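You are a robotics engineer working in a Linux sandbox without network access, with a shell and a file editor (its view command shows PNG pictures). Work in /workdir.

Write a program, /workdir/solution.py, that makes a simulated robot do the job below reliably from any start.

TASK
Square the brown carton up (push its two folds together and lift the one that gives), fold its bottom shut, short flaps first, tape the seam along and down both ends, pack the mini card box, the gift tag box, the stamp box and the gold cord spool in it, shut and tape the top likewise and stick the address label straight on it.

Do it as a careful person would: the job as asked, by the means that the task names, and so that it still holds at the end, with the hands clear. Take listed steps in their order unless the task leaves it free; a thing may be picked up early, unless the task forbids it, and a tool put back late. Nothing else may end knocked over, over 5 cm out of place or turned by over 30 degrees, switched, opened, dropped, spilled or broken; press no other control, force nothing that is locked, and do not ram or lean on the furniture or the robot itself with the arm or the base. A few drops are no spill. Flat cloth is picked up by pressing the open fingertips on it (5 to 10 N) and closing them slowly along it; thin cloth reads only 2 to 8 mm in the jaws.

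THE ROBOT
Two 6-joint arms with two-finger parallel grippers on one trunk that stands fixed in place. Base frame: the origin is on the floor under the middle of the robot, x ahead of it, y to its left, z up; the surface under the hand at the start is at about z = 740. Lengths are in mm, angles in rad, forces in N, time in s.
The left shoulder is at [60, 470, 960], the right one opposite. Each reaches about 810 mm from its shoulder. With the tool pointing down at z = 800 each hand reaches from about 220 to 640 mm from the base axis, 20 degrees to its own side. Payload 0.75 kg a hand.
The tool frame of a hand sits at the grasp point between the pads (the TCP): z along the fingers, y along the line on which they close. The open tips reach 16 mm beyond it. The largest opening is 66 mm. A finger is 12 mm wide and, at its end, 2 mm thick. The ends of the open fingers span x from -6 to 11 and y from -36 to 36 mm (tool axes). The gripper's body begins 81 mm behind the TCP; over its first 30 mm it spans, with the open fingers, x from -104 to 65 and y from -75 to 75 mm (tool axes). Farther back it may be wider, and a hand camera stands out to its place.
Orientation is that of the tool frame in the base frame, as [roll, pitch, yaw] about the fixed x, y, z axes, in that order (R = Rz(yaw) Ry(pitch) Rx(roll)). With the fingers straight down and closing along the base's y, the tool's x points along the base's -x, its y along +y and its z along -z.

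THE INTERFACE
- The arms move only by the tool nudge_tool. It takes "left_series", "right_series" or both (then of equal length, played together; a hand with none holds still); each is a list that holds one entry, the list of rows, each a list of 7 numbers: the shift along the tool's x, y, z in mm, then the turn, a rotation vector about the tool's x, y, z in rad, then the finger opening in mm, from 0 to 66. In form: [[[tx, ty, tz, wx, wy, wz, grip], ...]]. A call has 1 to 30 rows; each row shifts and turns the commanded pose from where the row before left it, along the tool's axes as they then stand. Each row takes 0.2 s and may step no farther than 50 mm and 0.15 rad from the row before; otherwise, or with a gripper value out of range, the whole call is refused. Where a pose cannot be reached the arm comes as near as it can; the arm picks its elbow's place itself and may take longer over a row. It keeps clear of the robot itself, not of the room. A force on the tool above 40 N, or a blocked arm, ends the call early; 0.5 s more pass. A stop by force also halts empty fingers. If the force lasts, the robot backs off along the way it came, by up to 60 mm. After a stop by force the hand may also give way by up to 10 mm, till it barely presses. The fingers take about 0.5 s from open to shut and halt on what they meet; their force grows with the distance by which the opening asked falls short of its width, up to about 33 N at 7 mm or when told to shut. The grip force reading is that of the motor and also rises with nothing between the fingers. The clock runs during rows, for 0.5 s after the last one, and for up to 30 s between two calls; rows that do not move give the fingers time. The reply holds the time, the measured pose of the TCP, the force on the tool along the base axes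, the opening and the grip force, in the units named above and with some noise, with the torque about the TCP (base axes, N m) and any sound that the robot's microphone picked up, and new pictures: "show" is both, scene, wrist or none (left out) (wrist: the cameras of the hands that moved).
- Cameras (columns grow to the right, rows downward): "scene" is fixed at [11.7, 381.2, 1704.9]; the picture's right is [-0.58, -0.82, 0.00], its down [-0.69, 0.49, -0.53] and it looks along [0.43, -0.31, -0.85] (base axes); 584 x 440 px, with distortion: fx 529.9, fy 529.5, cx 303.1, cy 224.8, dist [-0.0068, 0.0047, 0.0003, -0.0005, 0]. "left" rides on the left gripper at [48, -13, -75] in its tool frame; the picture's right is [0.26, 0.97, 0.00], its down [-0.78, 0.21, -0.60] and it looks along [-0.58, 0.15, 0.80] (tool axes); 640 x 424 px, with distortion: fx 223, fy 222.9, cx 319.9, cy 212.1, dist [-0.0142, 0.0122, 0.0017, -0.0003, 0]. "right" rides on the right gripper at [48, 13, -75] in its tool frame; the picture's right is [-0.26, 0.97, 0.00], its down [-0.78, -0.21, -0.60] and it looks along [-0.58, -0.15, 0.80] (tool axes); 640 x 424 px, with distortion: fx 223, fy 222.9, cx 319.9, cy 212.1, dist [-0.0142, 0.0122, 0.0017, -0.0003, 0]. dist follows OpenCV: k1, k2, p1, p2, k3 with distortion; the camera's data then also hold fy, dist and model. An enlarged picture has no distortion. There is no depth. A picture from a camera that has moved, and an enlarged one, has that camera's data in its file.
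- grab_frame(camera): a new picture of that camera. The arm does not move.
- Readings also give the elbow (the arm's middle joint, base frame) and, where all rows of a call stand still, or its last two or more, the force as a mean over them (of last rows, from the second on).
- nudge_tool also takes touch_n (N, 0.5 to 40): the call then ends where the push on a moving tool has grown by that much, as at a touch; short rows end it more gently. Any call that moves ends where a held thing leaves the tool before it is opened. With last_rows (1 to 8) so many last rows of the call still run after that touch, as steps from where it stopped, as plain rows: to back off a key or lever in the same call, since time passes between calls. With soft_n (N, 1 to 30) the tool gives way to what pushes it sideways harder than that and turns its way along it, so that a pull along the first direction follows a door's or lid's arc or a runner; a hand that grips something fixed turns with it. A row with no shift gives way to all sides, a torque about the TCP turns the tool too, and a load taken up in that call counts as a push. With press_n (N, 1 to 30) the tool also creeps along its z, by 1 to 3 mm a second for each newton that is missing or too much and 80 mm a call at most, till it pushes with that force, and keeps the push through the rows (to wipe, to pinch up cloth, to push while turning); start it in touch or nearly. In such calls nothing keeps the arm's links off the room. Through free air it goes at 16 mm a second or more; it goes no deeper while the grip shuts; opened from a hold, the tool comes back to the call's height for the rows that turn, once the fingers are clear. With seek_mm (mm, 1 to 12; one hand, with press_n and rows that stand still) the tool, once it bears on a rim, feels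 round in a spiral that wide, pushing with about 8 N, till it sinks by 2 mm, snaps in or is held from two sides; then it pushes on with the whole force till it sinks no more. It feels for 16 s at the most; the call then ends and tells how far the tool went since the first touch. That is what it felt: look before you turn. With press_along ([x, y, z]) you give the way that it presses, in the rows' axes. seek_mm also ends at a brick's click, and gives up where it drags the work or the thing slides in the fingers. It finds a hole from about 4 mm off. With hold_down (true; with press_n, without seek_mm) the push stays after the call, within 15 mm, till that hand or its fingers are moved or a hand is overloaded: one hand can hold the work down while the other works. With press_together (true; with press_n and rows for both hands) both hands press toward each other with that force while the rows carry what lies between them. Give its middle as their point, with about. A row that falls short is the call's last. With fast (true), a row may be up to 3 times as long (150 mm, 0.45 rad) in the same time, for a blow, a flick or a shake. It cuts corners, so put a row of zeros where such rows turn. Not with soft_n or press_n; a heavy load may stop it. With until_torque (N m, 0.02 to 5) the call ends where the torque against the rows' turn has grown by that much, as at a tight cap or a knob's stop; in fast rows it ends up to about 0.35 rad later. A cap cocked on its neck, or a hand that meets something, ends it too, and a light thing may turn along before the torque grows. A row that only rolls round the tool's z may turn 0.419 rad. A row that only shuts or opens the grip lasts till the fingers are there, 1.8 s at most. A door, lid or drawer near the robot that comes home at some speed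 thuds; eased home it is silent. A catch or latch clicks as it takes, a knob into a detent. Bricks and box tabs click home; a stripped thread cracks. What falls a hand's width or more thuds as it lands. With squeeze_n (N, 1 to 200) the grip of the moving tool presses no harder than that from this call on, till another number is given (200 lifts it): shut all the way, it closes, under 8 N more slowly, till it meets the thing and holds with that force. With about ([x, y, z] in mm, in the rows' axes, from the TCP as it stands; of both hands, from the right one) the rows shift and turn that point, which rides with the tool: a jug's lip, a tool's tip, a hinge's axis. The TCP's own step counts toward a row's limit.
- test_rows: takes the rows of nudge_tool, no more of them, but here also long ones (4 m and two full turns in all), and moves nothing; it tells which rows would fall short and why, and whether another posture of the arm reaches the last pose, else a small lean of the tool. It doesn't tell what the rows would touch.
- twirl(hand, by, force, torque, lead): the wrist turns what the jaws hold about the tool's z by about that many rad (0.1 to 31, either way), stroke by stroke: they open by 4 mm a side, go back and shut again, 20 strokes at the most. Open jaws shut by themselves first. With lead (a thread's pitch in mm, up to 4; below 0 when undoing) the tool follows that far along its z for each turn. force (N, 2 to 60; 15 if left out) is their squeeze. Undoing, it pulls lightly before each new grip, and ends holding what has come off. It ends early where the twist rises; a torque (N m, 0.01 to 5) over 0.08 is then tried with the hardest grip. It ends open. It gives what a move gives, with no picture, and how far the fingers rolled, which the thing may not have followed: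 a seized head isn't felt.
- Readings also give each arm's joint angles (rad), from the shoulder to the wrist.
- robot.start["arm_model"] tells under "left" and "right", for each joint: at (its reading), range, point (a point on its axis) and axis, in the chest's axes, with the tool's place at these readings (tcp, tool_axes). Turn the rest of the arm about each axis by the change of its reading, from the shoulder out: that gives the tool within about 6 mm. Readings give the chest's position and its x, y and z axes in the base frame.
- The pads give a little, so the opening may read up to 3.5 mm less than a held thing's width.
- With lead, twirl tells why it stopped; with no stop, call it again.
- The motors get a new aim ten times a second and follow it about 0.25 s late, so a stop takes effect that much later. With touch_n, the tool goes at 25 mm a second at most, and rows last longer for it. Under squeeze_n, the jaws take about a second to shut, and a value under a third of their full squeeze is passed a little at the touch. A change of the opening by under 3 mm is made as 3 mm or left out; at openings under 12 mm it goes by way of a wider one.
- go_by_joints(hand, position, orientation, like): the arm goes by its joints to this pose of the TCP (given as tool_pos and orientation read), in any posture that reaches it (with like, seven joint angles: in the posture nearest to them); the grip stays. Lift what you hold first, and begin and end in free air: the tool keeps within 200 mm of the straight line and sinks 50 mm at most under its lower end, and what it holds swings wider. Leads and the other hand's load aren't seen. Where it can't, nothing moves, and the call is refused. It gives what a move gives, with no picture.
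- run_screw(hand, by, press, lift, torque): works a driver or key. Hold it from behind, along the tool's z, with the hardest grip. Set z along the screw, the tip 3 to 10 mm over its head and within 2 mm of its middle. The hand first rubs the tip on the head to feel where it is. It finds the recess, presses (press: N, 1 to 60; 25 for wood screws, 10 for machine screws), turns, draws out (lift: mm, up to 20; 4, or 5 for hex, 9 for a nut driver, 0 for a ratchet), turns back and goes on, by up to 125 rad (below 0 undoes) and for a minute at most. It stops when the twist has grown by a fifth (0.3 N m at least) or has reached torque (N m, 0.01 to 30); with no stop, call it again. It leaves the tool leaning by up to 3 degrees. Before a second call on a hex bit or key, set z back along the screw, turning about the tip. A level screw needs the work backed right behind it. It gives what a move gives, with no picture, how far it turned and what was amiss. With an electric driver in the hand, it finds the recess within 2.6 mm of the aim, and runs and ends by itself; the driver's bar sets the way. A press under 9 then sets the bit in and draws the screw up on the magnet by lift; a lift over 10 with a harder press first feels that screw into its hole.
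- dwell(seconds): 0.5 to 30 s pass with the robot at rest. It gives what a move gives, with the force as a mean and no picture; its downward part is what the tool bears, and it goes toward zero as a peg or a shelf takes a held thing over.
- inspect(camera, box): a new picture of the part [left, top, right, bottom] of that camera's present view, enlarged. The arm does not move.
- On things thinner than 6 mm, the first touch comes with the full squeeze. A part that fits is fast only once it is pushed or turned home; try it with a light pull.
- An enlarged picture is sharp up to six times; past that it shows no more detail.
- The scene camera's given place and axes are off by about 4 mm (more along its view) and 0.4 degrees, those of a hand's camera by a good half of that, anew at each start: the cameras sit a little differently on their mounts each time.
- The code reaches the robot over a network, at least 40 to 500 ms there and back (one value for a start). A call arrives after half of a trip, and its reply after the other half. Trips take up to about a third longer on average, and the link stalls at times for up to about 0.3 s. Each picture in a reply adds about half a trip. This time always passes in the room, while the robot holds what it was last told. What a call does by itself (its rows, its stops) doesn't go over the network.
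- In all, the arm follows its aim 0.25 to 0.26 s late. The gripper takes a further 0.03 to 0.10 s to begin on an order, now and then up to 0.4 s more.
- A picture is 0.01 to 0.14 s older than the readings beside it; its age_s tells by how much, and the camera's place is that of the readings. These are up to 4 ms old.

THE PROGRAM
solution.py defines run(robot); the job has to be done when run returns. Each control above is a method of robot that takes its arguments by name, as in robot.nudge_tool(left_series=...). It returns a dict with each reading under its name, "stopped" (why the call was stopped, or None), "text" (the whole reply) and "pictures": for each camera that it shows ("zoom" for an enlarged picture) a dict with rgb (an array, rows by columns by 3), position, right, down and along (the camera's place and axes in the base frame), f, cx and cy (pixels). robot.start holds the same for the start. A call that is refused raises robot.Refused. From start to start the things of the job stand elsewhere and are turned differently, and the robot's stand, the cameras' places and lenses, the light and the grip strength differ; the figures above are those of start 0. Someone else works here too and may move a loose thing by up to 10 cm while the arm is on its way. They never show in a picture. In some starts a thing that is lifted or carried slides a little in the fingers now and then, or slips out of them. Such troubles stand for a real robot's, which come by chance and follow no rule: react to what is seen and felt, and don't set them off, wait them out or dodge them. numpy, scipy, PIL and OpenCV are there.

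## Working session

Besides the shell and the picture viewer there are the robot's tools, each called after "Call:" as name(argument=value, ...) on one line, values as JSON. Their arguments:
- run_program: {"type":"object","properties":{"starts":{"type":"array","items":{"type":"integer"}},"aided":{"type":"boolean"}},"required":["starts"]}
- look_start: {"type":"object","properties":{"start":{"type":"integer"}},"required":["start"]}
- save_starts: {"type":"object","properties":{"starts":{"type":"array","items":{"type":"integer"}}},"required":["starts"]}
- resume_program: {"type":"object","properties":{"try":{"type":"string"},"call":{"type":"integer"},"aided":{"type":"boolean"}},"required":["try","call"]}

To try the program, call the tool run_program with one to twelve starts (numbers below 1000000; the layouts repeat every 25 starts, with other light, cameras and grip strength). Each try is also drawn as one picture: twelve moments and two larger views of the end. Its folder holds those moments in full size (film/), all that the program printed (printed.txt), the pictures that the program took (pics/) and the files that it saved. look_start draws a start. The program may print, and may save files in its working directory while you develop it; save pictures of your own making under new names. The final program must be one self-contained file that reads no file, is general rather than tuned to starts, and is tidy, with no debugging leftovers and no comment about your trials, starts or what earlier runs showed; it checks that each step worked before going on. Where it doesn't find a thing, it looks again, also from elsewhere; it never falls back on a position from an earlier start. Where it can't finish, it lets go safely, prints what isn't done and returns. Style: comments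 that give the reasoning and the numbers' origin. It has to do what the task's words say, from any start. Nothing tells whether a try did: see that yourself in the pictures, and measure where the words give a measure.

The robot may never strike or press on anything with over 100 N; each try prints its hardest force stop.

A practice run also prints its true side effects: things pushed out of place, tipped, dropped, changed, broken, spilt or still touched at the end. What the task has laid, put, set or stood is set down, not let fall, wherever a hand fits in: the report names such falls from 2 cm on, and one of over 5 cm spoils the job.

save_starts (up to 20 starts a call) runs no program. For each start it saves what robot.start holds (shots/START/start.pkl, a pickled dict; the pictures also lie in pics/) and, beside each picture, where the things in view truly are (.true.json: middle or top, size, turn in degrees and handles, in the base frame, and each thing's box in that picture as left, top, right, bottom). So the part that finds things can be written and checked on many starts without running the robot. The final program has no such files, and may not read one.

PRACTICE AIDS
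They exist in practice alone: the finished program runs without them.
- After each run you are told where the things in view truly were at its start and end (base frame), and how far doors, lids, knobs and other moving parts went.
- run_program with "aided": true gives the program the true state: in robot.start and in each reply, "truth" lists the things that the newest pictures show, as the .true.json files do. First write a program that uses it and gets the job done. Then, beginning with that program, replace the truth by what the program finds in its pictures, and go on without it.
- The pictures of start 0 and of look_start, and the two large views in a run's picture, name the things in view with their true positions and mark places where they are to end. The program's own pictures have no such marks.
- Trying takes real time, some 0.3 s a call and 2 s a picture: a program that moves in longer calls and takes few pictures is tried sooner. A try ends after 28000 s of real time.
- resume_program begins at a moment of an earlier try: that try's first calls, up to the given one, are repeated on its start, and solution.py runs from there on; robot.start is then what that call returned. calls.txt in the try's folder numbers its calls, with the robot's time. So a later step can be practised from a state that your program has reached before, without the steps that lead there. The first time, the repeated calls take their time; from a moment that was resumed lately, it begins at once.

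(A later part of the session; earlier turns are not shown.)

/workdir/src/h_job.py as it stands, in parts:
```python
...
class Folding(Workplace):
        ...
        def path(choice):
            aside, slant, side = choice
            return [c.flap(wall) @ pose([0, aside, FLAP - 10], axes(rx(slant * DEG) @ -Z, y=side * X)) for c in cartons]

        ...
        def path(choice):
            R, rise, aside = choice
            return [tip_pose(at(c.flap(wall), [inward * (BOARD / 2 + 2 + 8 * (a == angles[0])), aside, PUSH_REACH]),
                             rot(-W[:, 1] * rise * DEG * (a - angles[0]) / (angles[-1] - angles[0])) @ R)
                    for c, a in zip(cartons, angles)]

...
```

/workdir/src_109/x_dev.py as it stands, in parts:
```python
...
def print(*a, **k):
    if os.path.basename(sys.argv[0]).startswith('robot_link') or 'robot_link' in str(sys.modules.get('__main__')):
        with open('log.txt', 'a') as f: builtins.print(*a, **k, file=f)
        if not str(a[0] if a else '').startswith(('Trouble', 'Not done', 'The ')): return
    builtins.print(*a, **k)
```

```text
truly, at the start (base frame, mm): brown carton middle [399.0, 60.0, 742.0], turned -84.0 degrees; mini card box middle [480.0, 320.0, 761.0], turned -90.0 degrees; brown carton inside top [355.0, 55.0, 823.0], turned -84.0 degrees; gift tag box middle [390.0, 318.0, 758.0], turned -95.0 degrees; stamp box middle [304.0, 370.0, 759.0], turned -88.0 degrees; gold cord spool middle [300.0, 275.0, 761.0], turned 88.0 degrees; address label middle [347.0, -482.0, 815.0], turned -93.0 degrees; brown carton back bottom flap middle [325.0, -109.0, 751.0], turned to 0.0 degrees (shut 90.0, open 0.0); brown carton front bottom flap middle [308.0, 50.0, 742.0], turned to 0.0 degrees (shut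 90.0, open 0.0); brown carton left bottom flap middle [309.0, 81.0, 748.0], turned to 0.0 degrees (shut 90.0, open 0.0); brown carton back wall middle [415.0, -100.0, 751.0], turned to 178.0 degrees (shut 90.0, open 0.0); brown carton left wall middle [396.0, 90.0, 748.0], turned to 2.0 degrees (shut 90.0, open 0.0); goods tray middle [390.0, 323.0, 745.0], turned -92.0 degrees; brown carton back top flap middle [506.0, -90.0, 751.0], turned to 0.0 degrees (shut 90.0, open 0.0); brown carton front top flap middle [490.0, 69.0, 742.0], turned to 0.0 degrees (shut 90.0, open 0.0); brown carton left top flap middle [483.0, 98.0, 748.0], turned to 0.0 degrees (shut 90.0, open 0.0)
truly, at the end (base frame, mm): brown carton middle [471.0, 55.0, 792.0], turned -37.0 degrees; address label middle [402.0, -45.0, 845.0], turned -127.0 degrees; brown carton left top flap middle [369.0, 31.0, 839.0], turned to 89.9 degrees (shut 90.0, open 0.0); brown carton back top flap middle [403.0, -48.0, 843.0], turned to 90.2 degrees (shut 90.0, open 0.0); brown carton front top flap middle [447.0, 22.0, 843.0], turned to 90.2 degrees (shut 90.0, open 0.0); brown carton right top flap middle [481.0, -57.0, 839.0], turned to 89.9 degrees (shut 90.0, open 0.0); brown carton left wall middle [335.0, 54.0, 792.0], turned to 87.6 degrees (shut 90.0, open 0.0); brown carton back wall middle [379.0, -80.0, 792.0], turned to 92.4 degrees (shut 90.0, open 0.0); red tape gun middle [444.0, -277.0, 769.0], turned 17.0 degrees; brown carton right wall middle [515.0, -80.0, 792.0], turned to 87.6 degrees (shut 90.0, open 0.0); goods tray middle [390.0, 323.0, 745.0], turned -92.0 degrees; label feeder middle [373.0, -484.0, 777.0], turned -93.0 degrees
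truly, parts that move: brown carton back bottom flap turns from 90 (shut) to 0 (open) degrees: 0 at the start, -44 to 90.4 on the way, 90 at the end; brown carton front bottom flap turns from 90 (shut) to 0 (open) degrees: 0 at the start, -48.9 to 90.3 on the way, 90 at the end; brown carton left bottom flap turns from 90 (shut) to 0 (open) degrees: 0 at the start, 0 to 151.6 on the way, 89.7 at the end; brown carton back wall turns from 90 (shut) to 0 (open) degrees: 178 at the start, 45 to 178 on the way, 92.4 at the end; brown carton left wall turns from 90 (shut) to 0 (open) degrees: 2 at the start, 2 to 135 on the way, 87.6 at the end; brown carton back top flap turns from 90 (shut) to 0 (open) degrees: 0 at the start, -48.6 to 90.3 on the way, 90.2 at the end; brown carton front top flap turns from 90 (shut) to 0 (open) degrees: 0 at the start, -41.8 to 90.3 on the way, 90.2 at the end; brown carton left top flap turns from 90 (shut) to 0 (open) degrees: 0 at the start, 0 to 109.7 on the way, 89.9 at the end
The carton is packed, taped and labelled; the label is 0.7 degrees off the seam.

start 272: the program ran to its end; ended at 1403 s after 725 calls; force stops 0; side effects: none; picture: runs/110_start272/film.png
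truly, at the start (base frame, mm): mini card box middle [587.0, 410.0, 761.0], turned -89.0 degrees; brown carton inside top [456.0, 174.0, 823.0], turned -103.0 degrees; gift tag box middle [497.0, 407.0, 758.0], turned -94.0 degrees; stamp box middle [409.0, 456.0, 759.0], turned -87.0 degrees; gold cord spool middle [408.0, 361.0, 761.0], turned 89.0 degrees; address label middle [452.0, -427.0, 815.0], turned -104.0 degrees; brown carton back bottom flap middle [374.0, 29.0, 751.0], turned to 0.0 degrees (shut 90.0, open 0.0); brown carton right bottom flap middle [371.0, -1.0, 745.0], turned to -0.0 degrees (shut 90.0, open 0.0); goods tray middle [497.0, 412.0, 745.0], turned -91.0 degrees; brown carton back wall middle [463.0, 8.0, 751.0], turned to 178.0 degrees (shut 90.0, open 0.0); brown carton right wall middle [457.0, -21.0, 745.0], turned to 2.0 degrees (shut 90.0, open 0.0); brown carton left bottom flap middle [421.0, 213.0, 748.0], turned to 0.0 degrees (shut 90.0, open 0.0); brown carton front bottom flap middle [410.0, 185.0, 742.0], turned to 0.0 degrees (shut 90.0, open 0.0); brown carton left wall middle [506.0, 193.0, 748.0], turned to 2.0 degrees (shut 90.0, open 0.0); brown carton right top flap middle [542.0, -41.0, 745.0], turned to -0.0 degrees (shut 90.0, open 0.0); brown carton back top flap middle [552.0, -12.0, 751.0], turned to 0.0 degrees (shut 90.0, open 0.0)
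truly, at the end (base frame, mm): brown carton middle [470.0, 52.0, 792.0], turned -36.0 degrees; address label middle [399.0, -47.0, 845.0], turned 54.0 degrees; brown carton left top flap middle [368.0, 28.0, 839.0], turned to 89.9 degrees (shut 90.0, open 0.0); brown carton back top flap middle [403.0, -51.0, 843.0], turned to 90.2 degrees (shut 90.0, open 0.0); brown carton front top flap middle [446.0, 19.0, 843.0], turned to 90.2 degrees (shut 90.0, open 0.0); brown carton right top flap middle [481.0, -59.0, 839.0], turned to 90.0 degrees (shut 90.0, open 0.0); brown carton left wall middle [334.0, 50.0, 792.0], turned to 87.6 degrees (shut 90.0, open 0.0); brown carton back wall middle [378.0, -84.0, 792.0], turned to 92.4 degrees (shut 90.0, open 0.0); brown carton right wall middle [514.0, -82.0, 792.0], turned to 87.6 degrees (shut 90.0, open 0.0); red tape gun middle [518.0, -254.0, 769.0], turned -13.0 degrees; label feeder middle [477.0, -433.0, 777.0], turned -104.0 degrees; goods tray middle [497.0, 412.0, 745.0], turned -91.0 degrees
truly, parts that move: brown carton back bottom flap turns from 90 (shut) to 0 (open) degrees: 0 at the start, -42.5 to 90.4 on the way, 90 at the end; brown carton right bottom flap turns from 90 (shut) to 0 (open) degrees: -0 at the start, -0.1 to 154.5 on the way, 89.7 at the end; brown carton back wall turns from 90 (shut) to 0 (open) degrees: 178 at the start, 45 to 178 on the way, 92.4 at the end; brown carton right wall turns from 90 (shut) to 0 (open) degrees: 2 at the start, 2 to 135 on the way, 87.6 at the end; brown carton left bottom flap turns from 90 (shut) to 0 (open) degrees: 0 at the start, 0 to 151.8 on the way, 89.7 at the end; brown carton front bottom flap turns from 90 (shut) to 0 (open) degrees: 0 at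 the start, -48.2 to 90.4 on the way, 90 at the end; brown carton left wall turns from 90 (shut) to 0 (open) degrees: 2 at the start, 2 to 135 on the way, 87.6 at the end; brown carton right top flap turns from 90 (shut) to 0 (open) degrees: -0 at the start, -0 to 150.7 on the way, 90 at the end
The carton is packed, taped and labelled; the label is 0.5 degrees off the seam.

start 273: the program ran to its end; ended at 1564 s after 729 calls; force stops 0; side effects: none; picture: runs/110_start273/film.png
truly, at the start (base frame, mm): brown carton middle [477.0, 130.0, 742.0], turned -94.0 degrees; mini card box middle [588.0, 386.0, 761.0], turned -96.0 degrees; brown carton inside top [433.0, 133.0, 823.0], turned -94.0 degrees; gift tag box middle [498.0, 393.0, 758.0], turned -101.0 degrees; stamp box middle [417.0, 452.0, 759.0], turned -94.0 degrees; gold cord spool middle [404.0, 358.0, 761.0], turned 82.0 degrees; address label middle [422.0, -430.0, 815.0], turned -71.0 degrees; brown carton back bottom flap middle [374.0, -23.0, 751.0], turned to 0.0 degrees (shut 90.0, open 0.0); brown carton right bottom flap middle [376.0, -53.0, 745.0], turned to -0.0 degrees (shut 90.0, open 0.0); brown carton back wall middle [465.0, -30.0, 751.0], turned to 178.0 degrees (shut 90.0, open 0.0); brown carton right wall middle [463.0, -60.0, 745.0], turned to 2.0 degrees (shut 90.0, open 0.0); goods tray middle [499.0, 398.0, 745.0], turned -98.0 degrees; brown carton front bottom flap middle [386.0, 137.0, 742.0], turned to 0.0 degrees (shut 90.0, open 0.0); brown carton back top flap middle [556.0, -37.0, 751.0], turned to 0.0 degrees (shut 90.0, open 0.0); brown carton left bottom flap middle [393.0, 166.0, 748.0], turned to 0.0 degrees (shut 90.0, open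 0.0); red tape gun middle [492.0, -220.0, 769.0], turned -10.0 degrees
truly, at the end (base frame, mm): brown carton middle [474.0, 68.0, 792.0], turned -37.0 degrees; address label middle [404.0, -30.0, 845.0], turned -127.0 degrees; brown carton left top flap middle [371.0, 44.0, 839.0], turned to 89.9 degrees (shut 90.0, open 0.0); brown carton back top flap middle [405.0, -34.0, 843.0], turned to 90.2 degrees (shut 90.0, open 0.0); brown carton front top flap middle [450.0, 35.0, 843.0], turned to 90.2 degrees (shut 90.0, open 0.0); brown carton back wall middle [380.0, -66.0, 792.0], turned to 92.0 degrees (shut 90.0, open 0.0); brown carton right top flap middle [484.0, -43.0, 836.0], turned to 93.8 degrees (shut 90.0, open 0.0); brown carton left wall middle [338.0, 68.0, 792.0], turned to 88.0 degrees (shut 90.0, open 0.0); brown carton right wall middle [517.0, -67.0, 792.0], turned to 88.0 degrees (shut 90.0, open 0.0); red tape gun middle [498.0, -226.0, 769.0], turned -12.0 degrees; label feeder middle [446.0, -422.0, 777.0], turned -71.0 degrees; goods tray middle [499.0, 398.0, 745.0], turned -98.0 degrees
truly, parts that move: brown carton back bottom flap turns from 90 (shut) to 0 (open) degrees: 0 at the start, -39.6 to 90.4 on the way, 90 at the end; brown carton right bottom flap turns from 90 (shut) to 0 (open) degrees: -0 at the start, -0.1 to 153.8 on the way, 89.7 at the end; brown carton back wall turns from 90 (shut) to 0 (open) degrees: 178 at the start, 45 to 178 on the way, 92 at the end; brown carton right wall turns from 90 (shut) to 0 (open) degrees: 2 at the start, 2 to 135 on the way, 88 at the end; brown carton front bottom flap turns from 90 (shut) to 0 (open) degrees: 0 at the start, -48.4 to 90.3 on the way, 90 at the end; brown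 carton back top flap turns from 90 (shut) to 0 (open) degrees: 0 at the start, -47.9 to 90.4 on the way, 90.2 at the end; brown carton left bottom flap turns from 90 (shut) to 0 (open) degrees: 0 at the start, 0 to 151.7 on the way, 89.7 at the end; brown carton left wall turns from 90 (shut) to 0 (open) degrees: 2 at the start, 2 to 135 on the way, 88 at the end
The carton is packed, taped and labelled; the label is 0.2 degrees off the seam.
```

```bash
cd /workdir && cp -r src src_110 && cp solution.py src_110/solution_110.py; ls runs/110_start264 | head; ls runs/110_start264/pics | wc -l; ls runs/110_start264/pics | tail -8; sed -n 1,5p runs/110_start264/calls.txt | cut -c1-250; grep -n "stop" runs/110_start264/calls.txt runs/110_start268/calls.txt runs/110_start267/calls.txt | cut -c1-300; df -h /workdir | tail -1
```

```text
calls.txt
film
film.png
pics
printed.txt
solution.py
548
819_zoom.json
819_zoom.png
829_zoom.json
829_zoom.png
830_zoom.json
830_zoom.png
831_zoom.json
831_zoom.png
1 1.0 s go_by_joints
2 2.0 s go_by_joints
3 2.3 s grab_frame
4 6.7 s nudge_tool
5 8.1 s dwell
/dev/vda        252G   18G   64G  22% /
```

View /workdir/runs/110_start264/film.png

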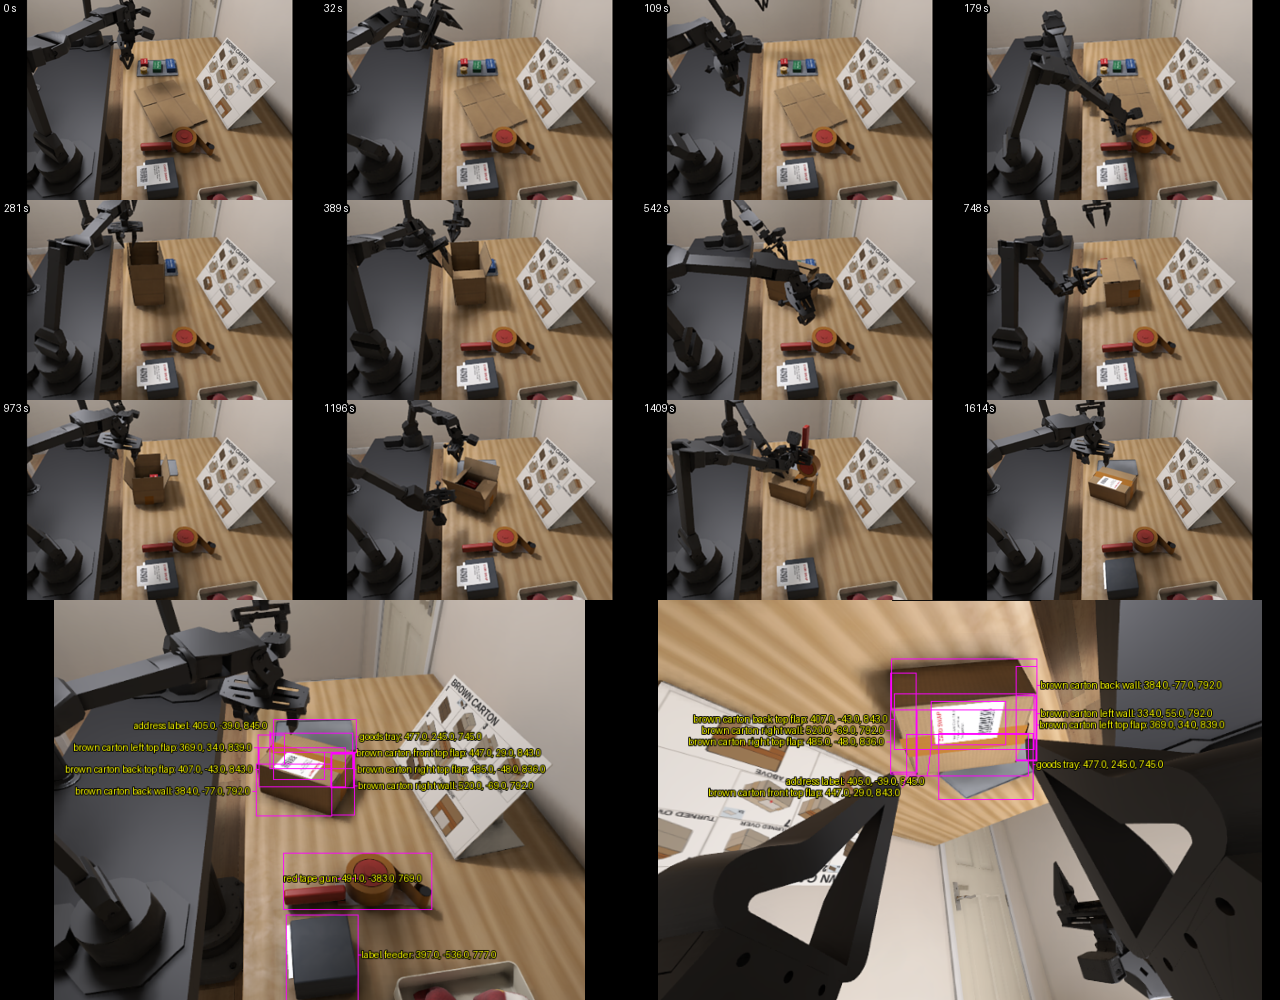

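```bash
cd /workdir && cat > cs.py <<'E'
import sys
def seq(run,lo=0,hi=9999):
    out=[]
    for l in open('/workdir/runs/%s/calls.txt'%run):
        p=l.split(); n=int(p[0])
        if lo<=n<=hi:
            c={'nudge_tool':'n','inspect':'I','grab_frame':'G','dwell':'d','go_by_joints':'J'}.get(p[3],'?')
            out.append((' %d(%ds):'%(n,float(p[1])) if n%20==0 else '')+c)
    return ''.join(out)
a=sys.argv
print(seq(a[1].replace('_','_start'),*map(int,a[2:])))
E
for s in 262 264 268; do echo $s; python3 cs.py 110_$s 360 660; done; cat runs/110_start264/pics/500_*.json 2>/dev/null | head -c 600; ls runs/110_start264/pics | sed -n 280,400p | grep png | tr '\n' ' '
```

```text
262
 360(706s):InIIInnnnnnnnIIInnII 380(739s):InnnnnnnnnnIIInnIInI 400(775s):nnnnnnnnnnnnnIIInnnn 420(805s):nIInnIInInnnnnnnnnnG 440(835s):IInnnnnGInnIInInnnnn 460(864s):nnnnnIIInnnnGInnIInI 480(891s):nnnnnnnnnnnGIInnnnnG 500(920s):InIIInnnnnnnnnnnnnnn 520(974s):IIInIIInnnnnnnnnnnnI 540(1014s):IInIIInnnnnnnnIIInGI 560(1051s):InnnnnnnIGInnnnnnIII 580(1105s):nnIInGIInnnnnnnGIInJ 600(1131s):nInnnnnnnnnnnnnIGInI 620(1159s):GInnnnnnnIGInnnnnnnn 640(1185s):IGInnnnnnnnnIGInnnnn 660(1216s):n
264
 360(780s):nnnnnnnIIInnIIInnnnn 380(823s):nnnnnIIInnIInInnnnnn 400(858s):nnnnnnIIInnnnnIInnII 420(891s):nInnnnnnnnGIInnnnnGI 440(927s):nnIInInnnnnnnnnnnnII 460(956s):InnnnnGInnIInInnnnnn 480(993s):nGIInnIIInnIInnIInIn 500(1024s):nnnnnnnnGIInnnnnIInI 520(1059s):IInnnnnnnnnnnnnnnIII 540(1116s):nIIInnnnnnnnnnnnIIIn 560(1161s):IIInnnnnnnnIIInIIInn 580(1211s):nJJnnnGGInnIIInIIInn 600(1247s):nnnnnnIIInGIInnnnnnI 620(1293s):GInnnnnnIIInnIInGIIn 640(1335s):nnnnnnGIInJnInnnnnnn 660(1374s):n
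268
 360(730s):IInnnnnnnnIIInnIIInn 380(764s):nnnnnnnnIIInnIInInnn 400(801s):nnnnnnnnnIIInnnnnIIn 420(833s):nIInInnnnnnJJnnnGIIn 440(866s):nIIInnIInInnIIInnIII 460(896s):nnIInInnnnnnnnnnnnnG 480(925s):IInnnnnGInnIInInnnnn 500(956s):nnnnnIIInnnnnIInnIIn 520(985s):InnnnnnnnnnnGIInnnnn 540(1015s):GInIIInnnnnnnnnnnnnn 560(1070s):nIIInIIInnnnnnnnnnnn 580(1111s):IIInIIInnnnnnnnIIInG 600(1149s):IInnnnnnnIGInnnnnnII 620(1201s):InnIInGIInnnnnnnGIIn 640(1230s):JnInnnnnnnnnIGInIGIn 660(1261s):n
411_zoom.png 412_zoom.png 415_zoom.png 416_zoom.png 417_zoom.png 429_zoom.png 430_zoom.png 431_zoom.png 434_zoom.png 435_zoom.png 437_zoom.png 450_zoom.png 451_zoom.png 452_zoom.png 459_zoom.png 460_zoom.png 463_zoom.png 464_zoom.png 466_zoom.png 475_left.png 476_zoom.png 477_zoom.png 483_left.png 485_zoom.png 488_zoom.png 489_zoom.png 491_zoom.png 504_zoom.png 505_zoom.png 506_zoom.png 512_left.png 513_zoom.png 517_zoom.png 518_zoom.png 520_zoom.png 528_left.png 529_zoom.png 530_zoom.png 533_zoom.png 534_zoom.png 535_zoom.png 538_zoom.png 539_zoom.png 542_zoom.png 543_zoom.png 545_zoom.png 556_left.png 557_zoom.png 558_zoom.png 564_zoom.png 565_zoom.png 567_zoom.png 568_zoom.png 569_zoom.png 586_zoom.png 587_zoom.png 588_zoom.png 590_zoom.png 591_zoom.png 592_zoom.png 606_zoom.png 
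```

```bash
cd /workdir && ls runs/110_start264/pics | grep png | sed -n 200,235p | tr '\n' ' '; echo; ls runs/110_start268/pics | grep png | awk -F_ '$1>445 && $1<520' | tr '\n' ' '; cat mont.py
```

```text
606_zoom.png 607_zoom.png 608_zoom.png 610_zoom.png 611_zoom.png 612_zoom.png 621_zoom.png 622_zoom.png 623_zoom.png 626_zoom.png 627_zoom.png 628_zoom.png 637_left.png 638_right.png 639_zoom.png 642_zoom.png 643_zoom.png 644_zoom.png 646_zoom.png 647_zoom.png 648_zoom.png 657_zoom.png 658_zoom.png 659_zoom.png 662_left.png 663_zoom.png 664_zoom.png 671_zoom.png 672_right.png 673_zoom.png 680_zoom.png 681_zoom.png 682_zoom.png 685_zoom.png 686_zoom.png 688_left.png 
452_zoom.png 453_zoom.png 454_zoom.png 461_zoom.png 462_zoom.png 465_zoom.png 466_zoom.png 468_zoom.png 480_left.png 481_zoom.png 482_zoom.png 485_zoom.png 486_zoom.png 487_zoom.png 491_zoom.png 492_zoom.png 494_zoom.png 497_zoom.png 498_zoom.png 499_zoom.png 502_zoom.png 503_zoom.png 504_zoom.png 507_zoom.png 508_zoom.png 510_zoom.png import sys, cv2, numpy as np
# usage: mont.py out cols scale files...
out=sys.argv[1]; cols=int(sys.argv[2]); sc=float(sys.argv[3])
ims=[]
for f in sys.argv[4:]:
    im=cv2.imread(f)
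    im=cv2.resize(im,None,fx=sc,fy=sc,interpolation=cv2.INTER_AREA if sc<1 else cv2.INTER_CUBIC)
    cv2.putText(im,f.split('/')[-1][:-4],(3,14),0,0.5,(0,255,255),1)
    ims.append(im)
H=max(i.shape[0] for i in ims); W=max(i.shape[1] for i in ims)
ims=[cv2.copyMakeBorder(i,0,H-i.shape[0],0,W-i.shape[1],0) for i in ims]
while len(ims)%cols: ims.append(np.zeros((H,W,3),np.uint8))
cv2.imwrite(out,np.vstack([np.hstack(ims[i:i+cols]) for i in range(0,len(ims),cols)]))
```

```bash
cd /workdir && P=runs/110_start264/pics; python3 mont.py v/a.png 3 0.7 $P/621_zoom.png $P/622_zoom.png $P/623_zoom.png $P/626_zoom.png $P/627_zoom.png $P/628_zoom.png $P/637_left.png $P/638_right.png $P/639_zoom.png $P/642_zoom.png $P/643_zoom.png $P/644_zoom.png; P=runs/110_start268/pics; python3 mont.py v/b.png 3 0.7 $P/465_zoom.png $P/466_zoom.png $P/468_zoom.png $P/480_left.png $P/482_zoom.png $P/491_zoom.png $P/494_zoom.png $P/507_zoom.png $P/510_zoom.png
```

```text
(no output)
```

View /workdir/v/a.png

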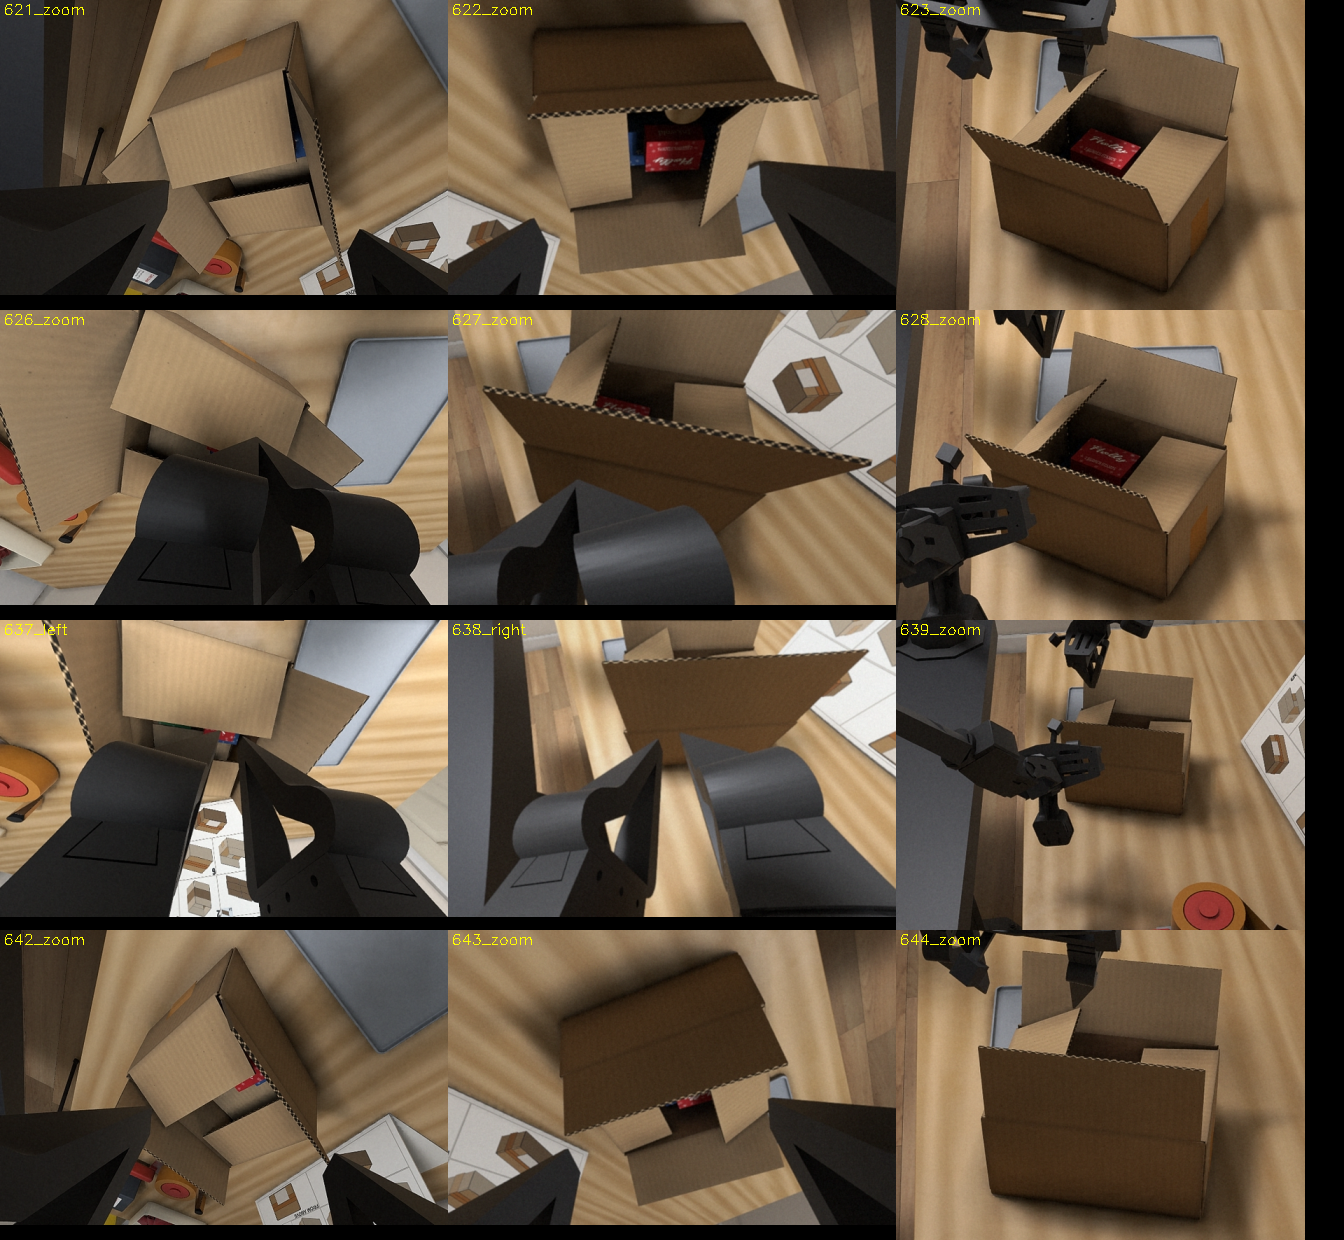

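View /workdir/v/b.png

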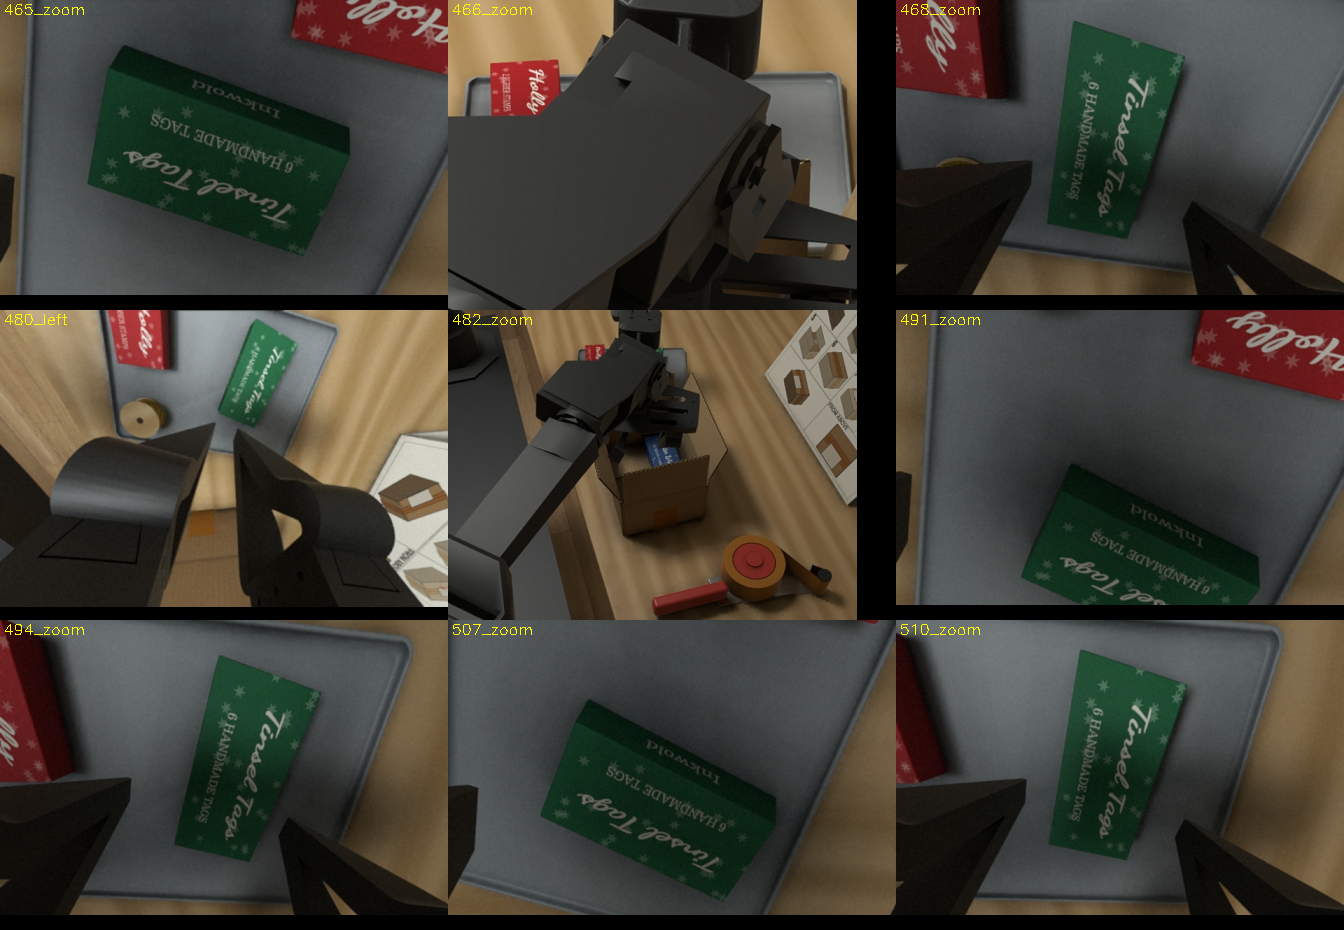

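```bash
cd /workdir && sed -n 60,289p src/c_rig.py; grep -n "settle(" src/h_job.py
```

```text
def sample(image, uv):
    """Values of an image at pixel places of any array shape."""
    flat = np.clip(uv, -9, 9999).astype(np.float32).reshape(-1, 2)
    n = len(flat)
    grid = np.concatenate([flat, np.zeros((512 - n % 512, 2), np.float32)]).reshape(-1, 512, 2)
    values = cv2.remap(image, grid, None, cv2.INTER_LINEAR)
    return values.reshape(-1, *image.shape[2:])[:n].reshape(uv.shape[:-1] + image.shape[2:])


class Arm:
    """What is known of one arm. `aim` is where the tool should truly be, `command` what the robot holds."""

    def __init__(self, name, start):
        self.name = name
        self.stated = Chain(start["arm_model"][name], np.array(start["chest position"]))
        self.chain = copy.copy(self.stated)     # with the shoulder where it truly is
        self.offset = np.zeros(6)       # true minus read joint angles, from the calibration
        self.mount = np.eye(4)          # the camera's true pose in its stated pose
        self.load = None                # mass (kg) and middle (tool frame) of what the hand holds
        self.carried = None             # balls that cover it
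        self.grip = OPEN
        self.read(start)
        self.resume()

    def read(self, reply):
        key = self.name + "_"
        self.read_pose = pose(reply[key + "tool_pos"],
                              Rotation.from_euler("xyz", reply[key + "orientation"]).as_matrix())
        self.read_q = self.chain.angles(reply[key + "joint angles"])
        self.force = np.array(reply[key + "ft_force"])
        self.width = reply[key + "gripper_width"]

    def resume(self):
        """Go on from where the arm stands, as the robot does after a stop."""
        self.aim_q = self.q
        self.command = self.read_pose
        self.drag = np.zeros(6)
        self.bias = np.zeros(6)

    @property
    def q(self):
        return self.read_q + self.offset

    @property
    def now(self):
        return self.chain.forward(self.q)

    @property
    def aim(self):
        return self.chain.forward(self.aim_q)

    @property
    def flipped(self):
        """Whether the wrist is bent backward."""
        return self.aim_q[4] < 0

    def solve(self, T):
        """Angles for a tool pose, with the wrist bent the way that it is now."""
        return self.chain.inverse(T, flip=self.flipped)

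    def leg(self, A, B):
        """Distance, angle and the largest turn of a joint between two tool poses."""
        return (*gap(A, B), np.abs(wrap(self.solve(A) - self.solve(B))).max())

    def order(self, q):
        """The pose to command so that the joints truly come to q, in spite of sag and friction."""
        self.drag = np.clip(self.drag + 4 * (q - self.aim_q), -JOINT_DRAG, JOINT_DRAG)
        self.bias = self.bias * np.exp(-np.abs(q - self.aim_q).max())
        self.aim_q = q
        own = self.chain.weight(q)
        sag = JOINT_GIVE * own + JOINT_YIELD * (self.chain.weight(q, self.load) - own)
        return self.stated.forward(q - self.offset - sag + self.drag + self.bias)

    def pressing(self, T, force, point=(0, 0, 16)):
        """The aim that leaves the tool at T while this point of it pushes with the force (N, base frame)."""
        q = self.solve(T)
        torque = self.chain.jacobian(q).T @ np.r_[force, np.cross(T[:3, :3] @ point, force)] / 1000
        return self.chain.forward(q + JOINT_YIELD * torque)

    def row(self, q):
        """The next row toward these angles, kept just within the limits of 50 mm and 0.15 rad."""
        step = inv(self.command) @ self.order(q)
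        shift, turn = step[:3, 3], rotvec(step[:3, :3])
        cut = min(1.0, 49.0 / (np.linalg.norm(shift) + 1e-9), 0.147 / (np.linalg.norm(turn) + 1e-9))
        shift, turn = np.round(shift * cut, 1), np.round(turn * cut, 3)
        self.command = self.command @ pose(shift, rot(turn))
        return shift.tolist() + turn.tolist() + [float(self.grip)]


class Rig:
    """The robot, moved and seen in true coordinates."""

    def __init__(self, robot):
        self.robot = robot
        self.arms = {h: Arm(h, robot.start) for h in HANDS}
        self.left, self.right = self.arms["left"], self.arms["right"]
        self.lenses = {c: {k: v for k, v in p.items() if k != "rgb"} | {"size": p["rgb"].shape[1::-1]}
                       for c, p in robot.start["pictures"].items()}
        self.scene_pose = camera_pose(self.lenses["scene"])
        self.heard = ""
        for h, arm in self.arms.items():
            arm.camera = inv(arm.read_pose) @ camera_pose(self.lenses[h])

    def call(self, control, **arguments):
        try:
            reply = getattr(self.robot, control)(**arguments)
        except self.robot.Refused as refusal:
            raise Trouble("the robot refused: %s" % refusal)
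        for h, arm in self.arms.items():
            if h + "_tool_pos" in reply:
                arm.read(reply)
        self.heard += " ".join(line for line in reply["text"].split("\n") if "heard:" in line)
        return reply

    def camera(self, name):
        if name == "scene":
            return self.scene_pose
        arm = self.arms[name]
        return arm.now @ arm.camera @ arm.mount

    def look(self, name, points=None, margin=1.15):
        """A picture; with points, enlarged (6 times at most) so that it just shows them."""
        T, lens = self.camera(name), self.lenses[name]
        origin = T, name, self.arms[name].read_q if name in HANDS else None
        if points is not None:
            Q = at(inv(T), points).reshape(-1, 3)
            uv = lens["f"] * Q[:, :2] / np.maximum(Q[:, 2:], 1.0) + [lens["cx"], lens["cy"]]
            size = np.array(lens["size"], float)
            low, high = np.clip(uv.min(0), 0, size), np.clip(uv.max(0), 0, size)
            half = size / 2 * np.clip(((high - low) / size).max() * margin, 1 / 6, 1)
            if half[0] < 0.45 * size[0]:
                middle = np.clip((low + high) / 2, half, size - half)
                box = np.round(np.r_[middle - half, middle + half]).astype(int).tolist()
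                return View(self.call("inspect", camera=name, box=box)["pictures"]["zoom"], *origin)
        return View(self.call("grab_frame", camera=name)["pictures"][name], *origin)

    def play(self, joints, **options):
        """Run the arms through these true joint angles, one row each. Tells whether all rows ran."""
        count = len(next(iter(joints.values())))
        for first in range(0, count, 30):
            series = {h + "_series": [[self.arms[h].row(q) for q in qs[first:first + 30]]] for h, qs in joints.items()}
            reply = self.call("nudge_tool", **series, **options)
            if reply["stopped"] or "out of reach" in reply["text"]:
                print("A move ended early: %s." % (reply["stopped"] or "out of reach"))
                self.anchor()
                return False
        return True

    def move(self, speed=150.0, spin=0.6, rest=0, squeeze=None, **paths):
        """Straight moves through the given poses; both hands pass their poses at the same moments."""
        paths = {h: [self.arms[h].aim] + (list(p) if isinstance(p, list) else [p]) for h, p in paths.items()}
        legs = max(len(p) for p in paths.values())
        paths = {h: p + p[-1:] * (legs - len(p)) for h, p in paths.items()}
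        steps = np.max([[self.arms[h].leg(a, b) for a, b in zip(p, p[1:])] for h, p in paths.items()], 0)
        clock = np.r_[0, np.cumsum(np.maximum((steps / [speed, spin, JOINT_SPEED]).max(1), 1e-3))]
        # Every corner of a long leg gets a row of its own; short legs are run through.
        marks = [0.0]
        for a, b in zip(clock, clock[1:]):
            if b - marks[-1] > 0.6 * ROW_S or b == clock[-1]:
                rows = max(1, int(np.ceil((b - marks[-1]) / ROW_S - 0.05)))
                marks += np.linspace(marks[-1], b, rows + 1)[1:].tolist()
        joints = {}
        for h, path in paths.items():
            chain, q, joints[h] = self.arms[h].chain, self.arms[h].aim_q, []
            for t in marks[1:] + marks[-1:] * rest:
                k = min(np.searchsorted(clock, t - 1e-9) - 1, legs - 2)
                q = chain.inverse(blend(path[k], path[k + 1], (t - clock[k]) / (clock[k + 1] - clock[k])), q)
                joints[h].append(q)
        return self.play(joints, **({} if squeeze is None else {"squeeze_n": squeeze}))

    def rows_of(self, rest=0, pace=0.45, **ways):
        """Postures, one a row, that take the arms through these true joint angles and end together."""
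        joints = {}
        for h, way in ways.items():
            arm, joints[h] = self.arms[h], []
            for a, b in zip([arm.aim_q] + way, way):
                poses = [arm.chain.forward(k) for k in np.linspace(a, b, 9)]
                far, turn = np.array([gap(*pair) for pair in zip(poses, poses[1:])]).max(0) * 8
                count = max(np.abs(b - a).max() / (2 * pace * ROW_S), far / (100 * pace), turn / (0.3 * pace))
                joints[h] += list(np.linspace(a, b, int(count) + 3)[1:])
        count = max(len(qs) for qs in joints.values()) + 1 + rest
        return {h: qs + qs[-1:] * (count - len(qs)) for h, qs in joints.items()}

    def jump(self, hand, q):
        """Let the robot plan the way to these true joint angles; this may change the wrist posture."""
        arm = self.arms[hand]
        arm.bias = np.zeros(6)
        T = arm.order(q)
        try:
            reply = self.call("go_by_joints", hand=hand, position=T[:3, 3].tolist(),
                              orientation=Rotation.from_matrix(T[:3, :3]).as_euler("xyz").tolist(),
                              like=arm.chain.reading(q - arm.offset))
        except Trouble as refusal:
            reply = {"stopped": str(refusal)}
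        if reply["stopped"]:
            print("A move ended early: %s." % reply["stopped"])
            arm.resume()
            return False
        arm.command = T
        arm.aim_q = arm.chain.inverse(arm.aim, arm.q)
        return True

    def anchor(self, rise=0.0):
        """Fix the commanded pose by a move to it. Rows count from it, but a stop changes it and no reading tells it."""
        for arm in self.arms.values():
            arm.resume()
        for h, arm in self.arms.items():
            self.jump(h, arm.q - [0, rise, 0, 0, 0, 0])

    def settle(self, *hands, tolerance=1.2, tries=3):
        """In free air, trim the commands till the tools stand at their aims."""
        for _ in range(tries):
            late = [arm for h, arm in self.arms.items()
                    if h in hands and gap(arm.now, arm.aim) @ np.array([1, 100]) > tolerance + 0.5]
            if not late:
                return
            for arm in late:
                error = arm.aim_q - arm.q
                error[np.abs(error) < 0.0012] = 0
                arm.bias = arm.bias + 0.8 * error
                arm.drag = np.where(error == 0, arm.drag, np.sign(error) * JOINT_DRAG)
            self.play({arm.name: [arm.aim_q] * 3 for arm in late})

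    def fingers(self, squeeze=None, rows=4, **widths):
        """Open or shut the jaws; they take up to 4 rows for it, and 6 under a set squeeze."""
        for h, width in widths.items():
            self.arms[h].grip = width
        self.play({h: [self.arms[h].aim_q] * rows for h in widths},
                  **({} if squeeze is None else {"squeeze_n": squeeze}))

489:        rig.settle(*HANDS, tries=1)
514:        rig.settle(hand, tries=1)
636:            rig.settle(h, tries=1)
717:        rig.settle(*HANDS, tries=1)
783:                rig.settle("left")
805:            rig.settle(arm.name)
942:            rig.settle("right")
1078:        rig.settle("left")
1081:        rig.settle("left", tries=1)
1119:        rig.settle("right")
1170:        rig.settle("right")
```

```bash
cd /workdir && grep -n -A8 "^GOODS" src/f_things.py; grep -n -B4 "^GOODS" src/f_things.py; cat > fp.py <<'E'
# fp.py RUN: pictures of the open packed carton just before the top's long flaps
import sys,glob,re,os
def pics(run):
    calls=[l.split() for l in open(run+'/calls.txt')]
    s=''.join({'nudge_tool':'n','inspect':'I','grab_frame':'G','dwell':'d','go_by_joints':'J'}.get(c[3],'?') for c in calls)
    files=sorted(glob.glob(run+'/pics/*.png'),key=lambda f:int(os.path.basename(f).split('_')[0]))
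    idx=[i for i,c in enumerate(s) if c in 'IG']
    files=files[len(files)-len(idx):]
    return s,dict(zip(idx,files))
if __name__=='__main__':
    for run in sorted(glob.glob('runs/%s_*'%sys.argv[1])):
        s,f=pics(run)
        m=[m for m in re.finditer(sys.argv[2],s)]
        print(f[m[int(sys.argv[3])].start()+int(sys.argv[4])],end=' ')
E
python3 mont.py v/a.png 4 0.55 $(python3 fp.py 110 'IIInIIIn{7,9}IIIn[IG]{3}n' -1 2)
```

```text
138:GOODS = {"mini card box": ((120, 56, 34), (34, 38, 0)), "gift tag box": ((104, 54, 28), (36, -38, 0)),
139-         "stamp box": ((70, 48, 30), (35, 38, 34)), "gold cord spool": ((46, 46, 34), (35, -38, 28))}
140-ON_GOODS = 108      # degrees at which the other short flap comes to lie on the pile
141-ON_SIDE = pose([-17, 0, 23], ry(np.pi / 2))     # the spool's frame when it lies on its side, from under its middle
142-
143-
144-def good_balls(size):
145-    """As hand_balls, in the frame on the middle of a good's foot."""
146-    r = size[2] / 2
134-
135-
136-# Size of each of the goods, and its place in the carton: toward the left arm, across and above the floor. They
137-# are piled up at one end, so that the short flap at the other end has room to be creased.
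138:GOODS = {"mini card box": ((120, 56, 34), (34, 38, 0)), "gift tag box": ((104, 54, 28), (36, -38, 0)),
```

View /workdir/v/a.png

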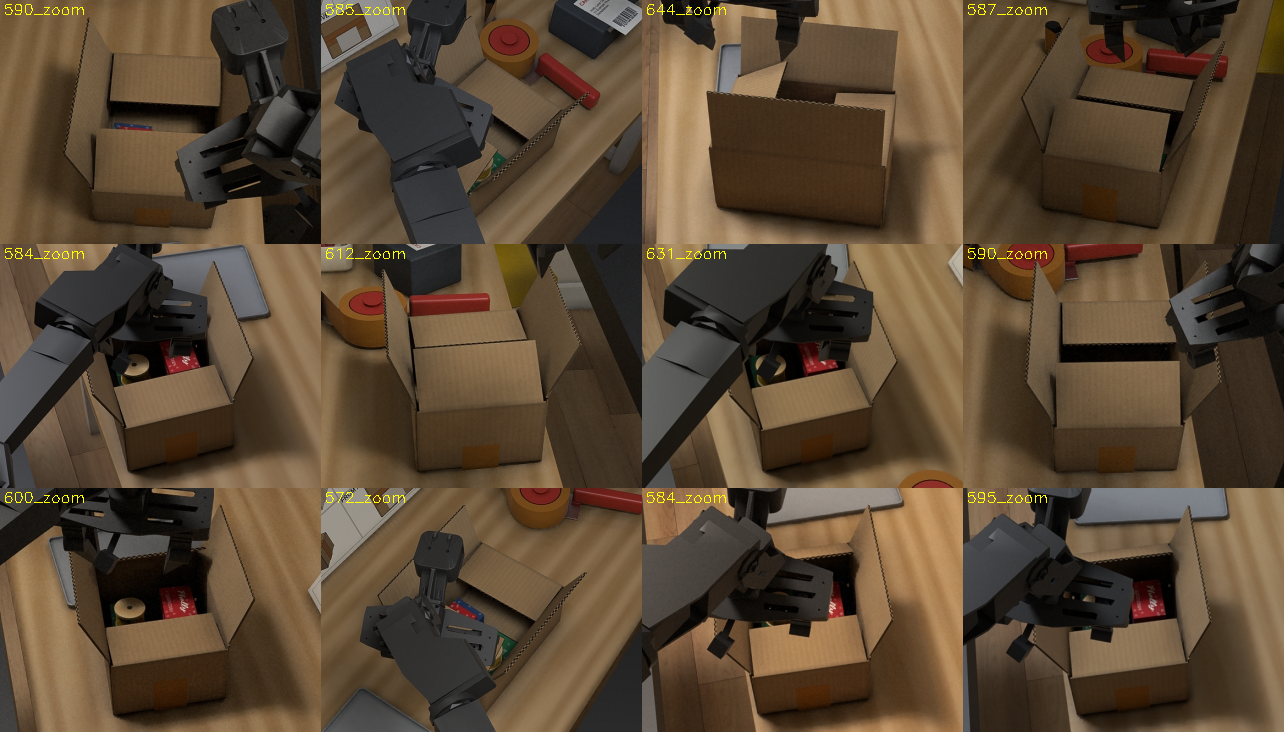

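```bash
cd /workdir && python3 mont.py v/a.png 4 0.5 $(python3 fp.py 110 'n{13,17}IIInIIIn{11,13}III' -1 0 2>/dev/null | cut -d' ' -f1 >/dev/null; python3 - <<'E'
import re,glob,sys
sys.path.insert(0,'/workdir')
from fp import pics
for run in sorted(glob.glob('runs/110_*')):
    s,f=pics(run)
    m=list(re.finditer('n{13,17}(III)nIIIn{11,13}III',s))[-1]
    print(f[m.start(1)+1],end=' ')
E
); python3 mont.py v/b.png 4 0.5 $(for r in runs/110_*; do ls $r/pics/*.png | sort -V | tail -2 | head -1; done)
```

```text
(no output)
```

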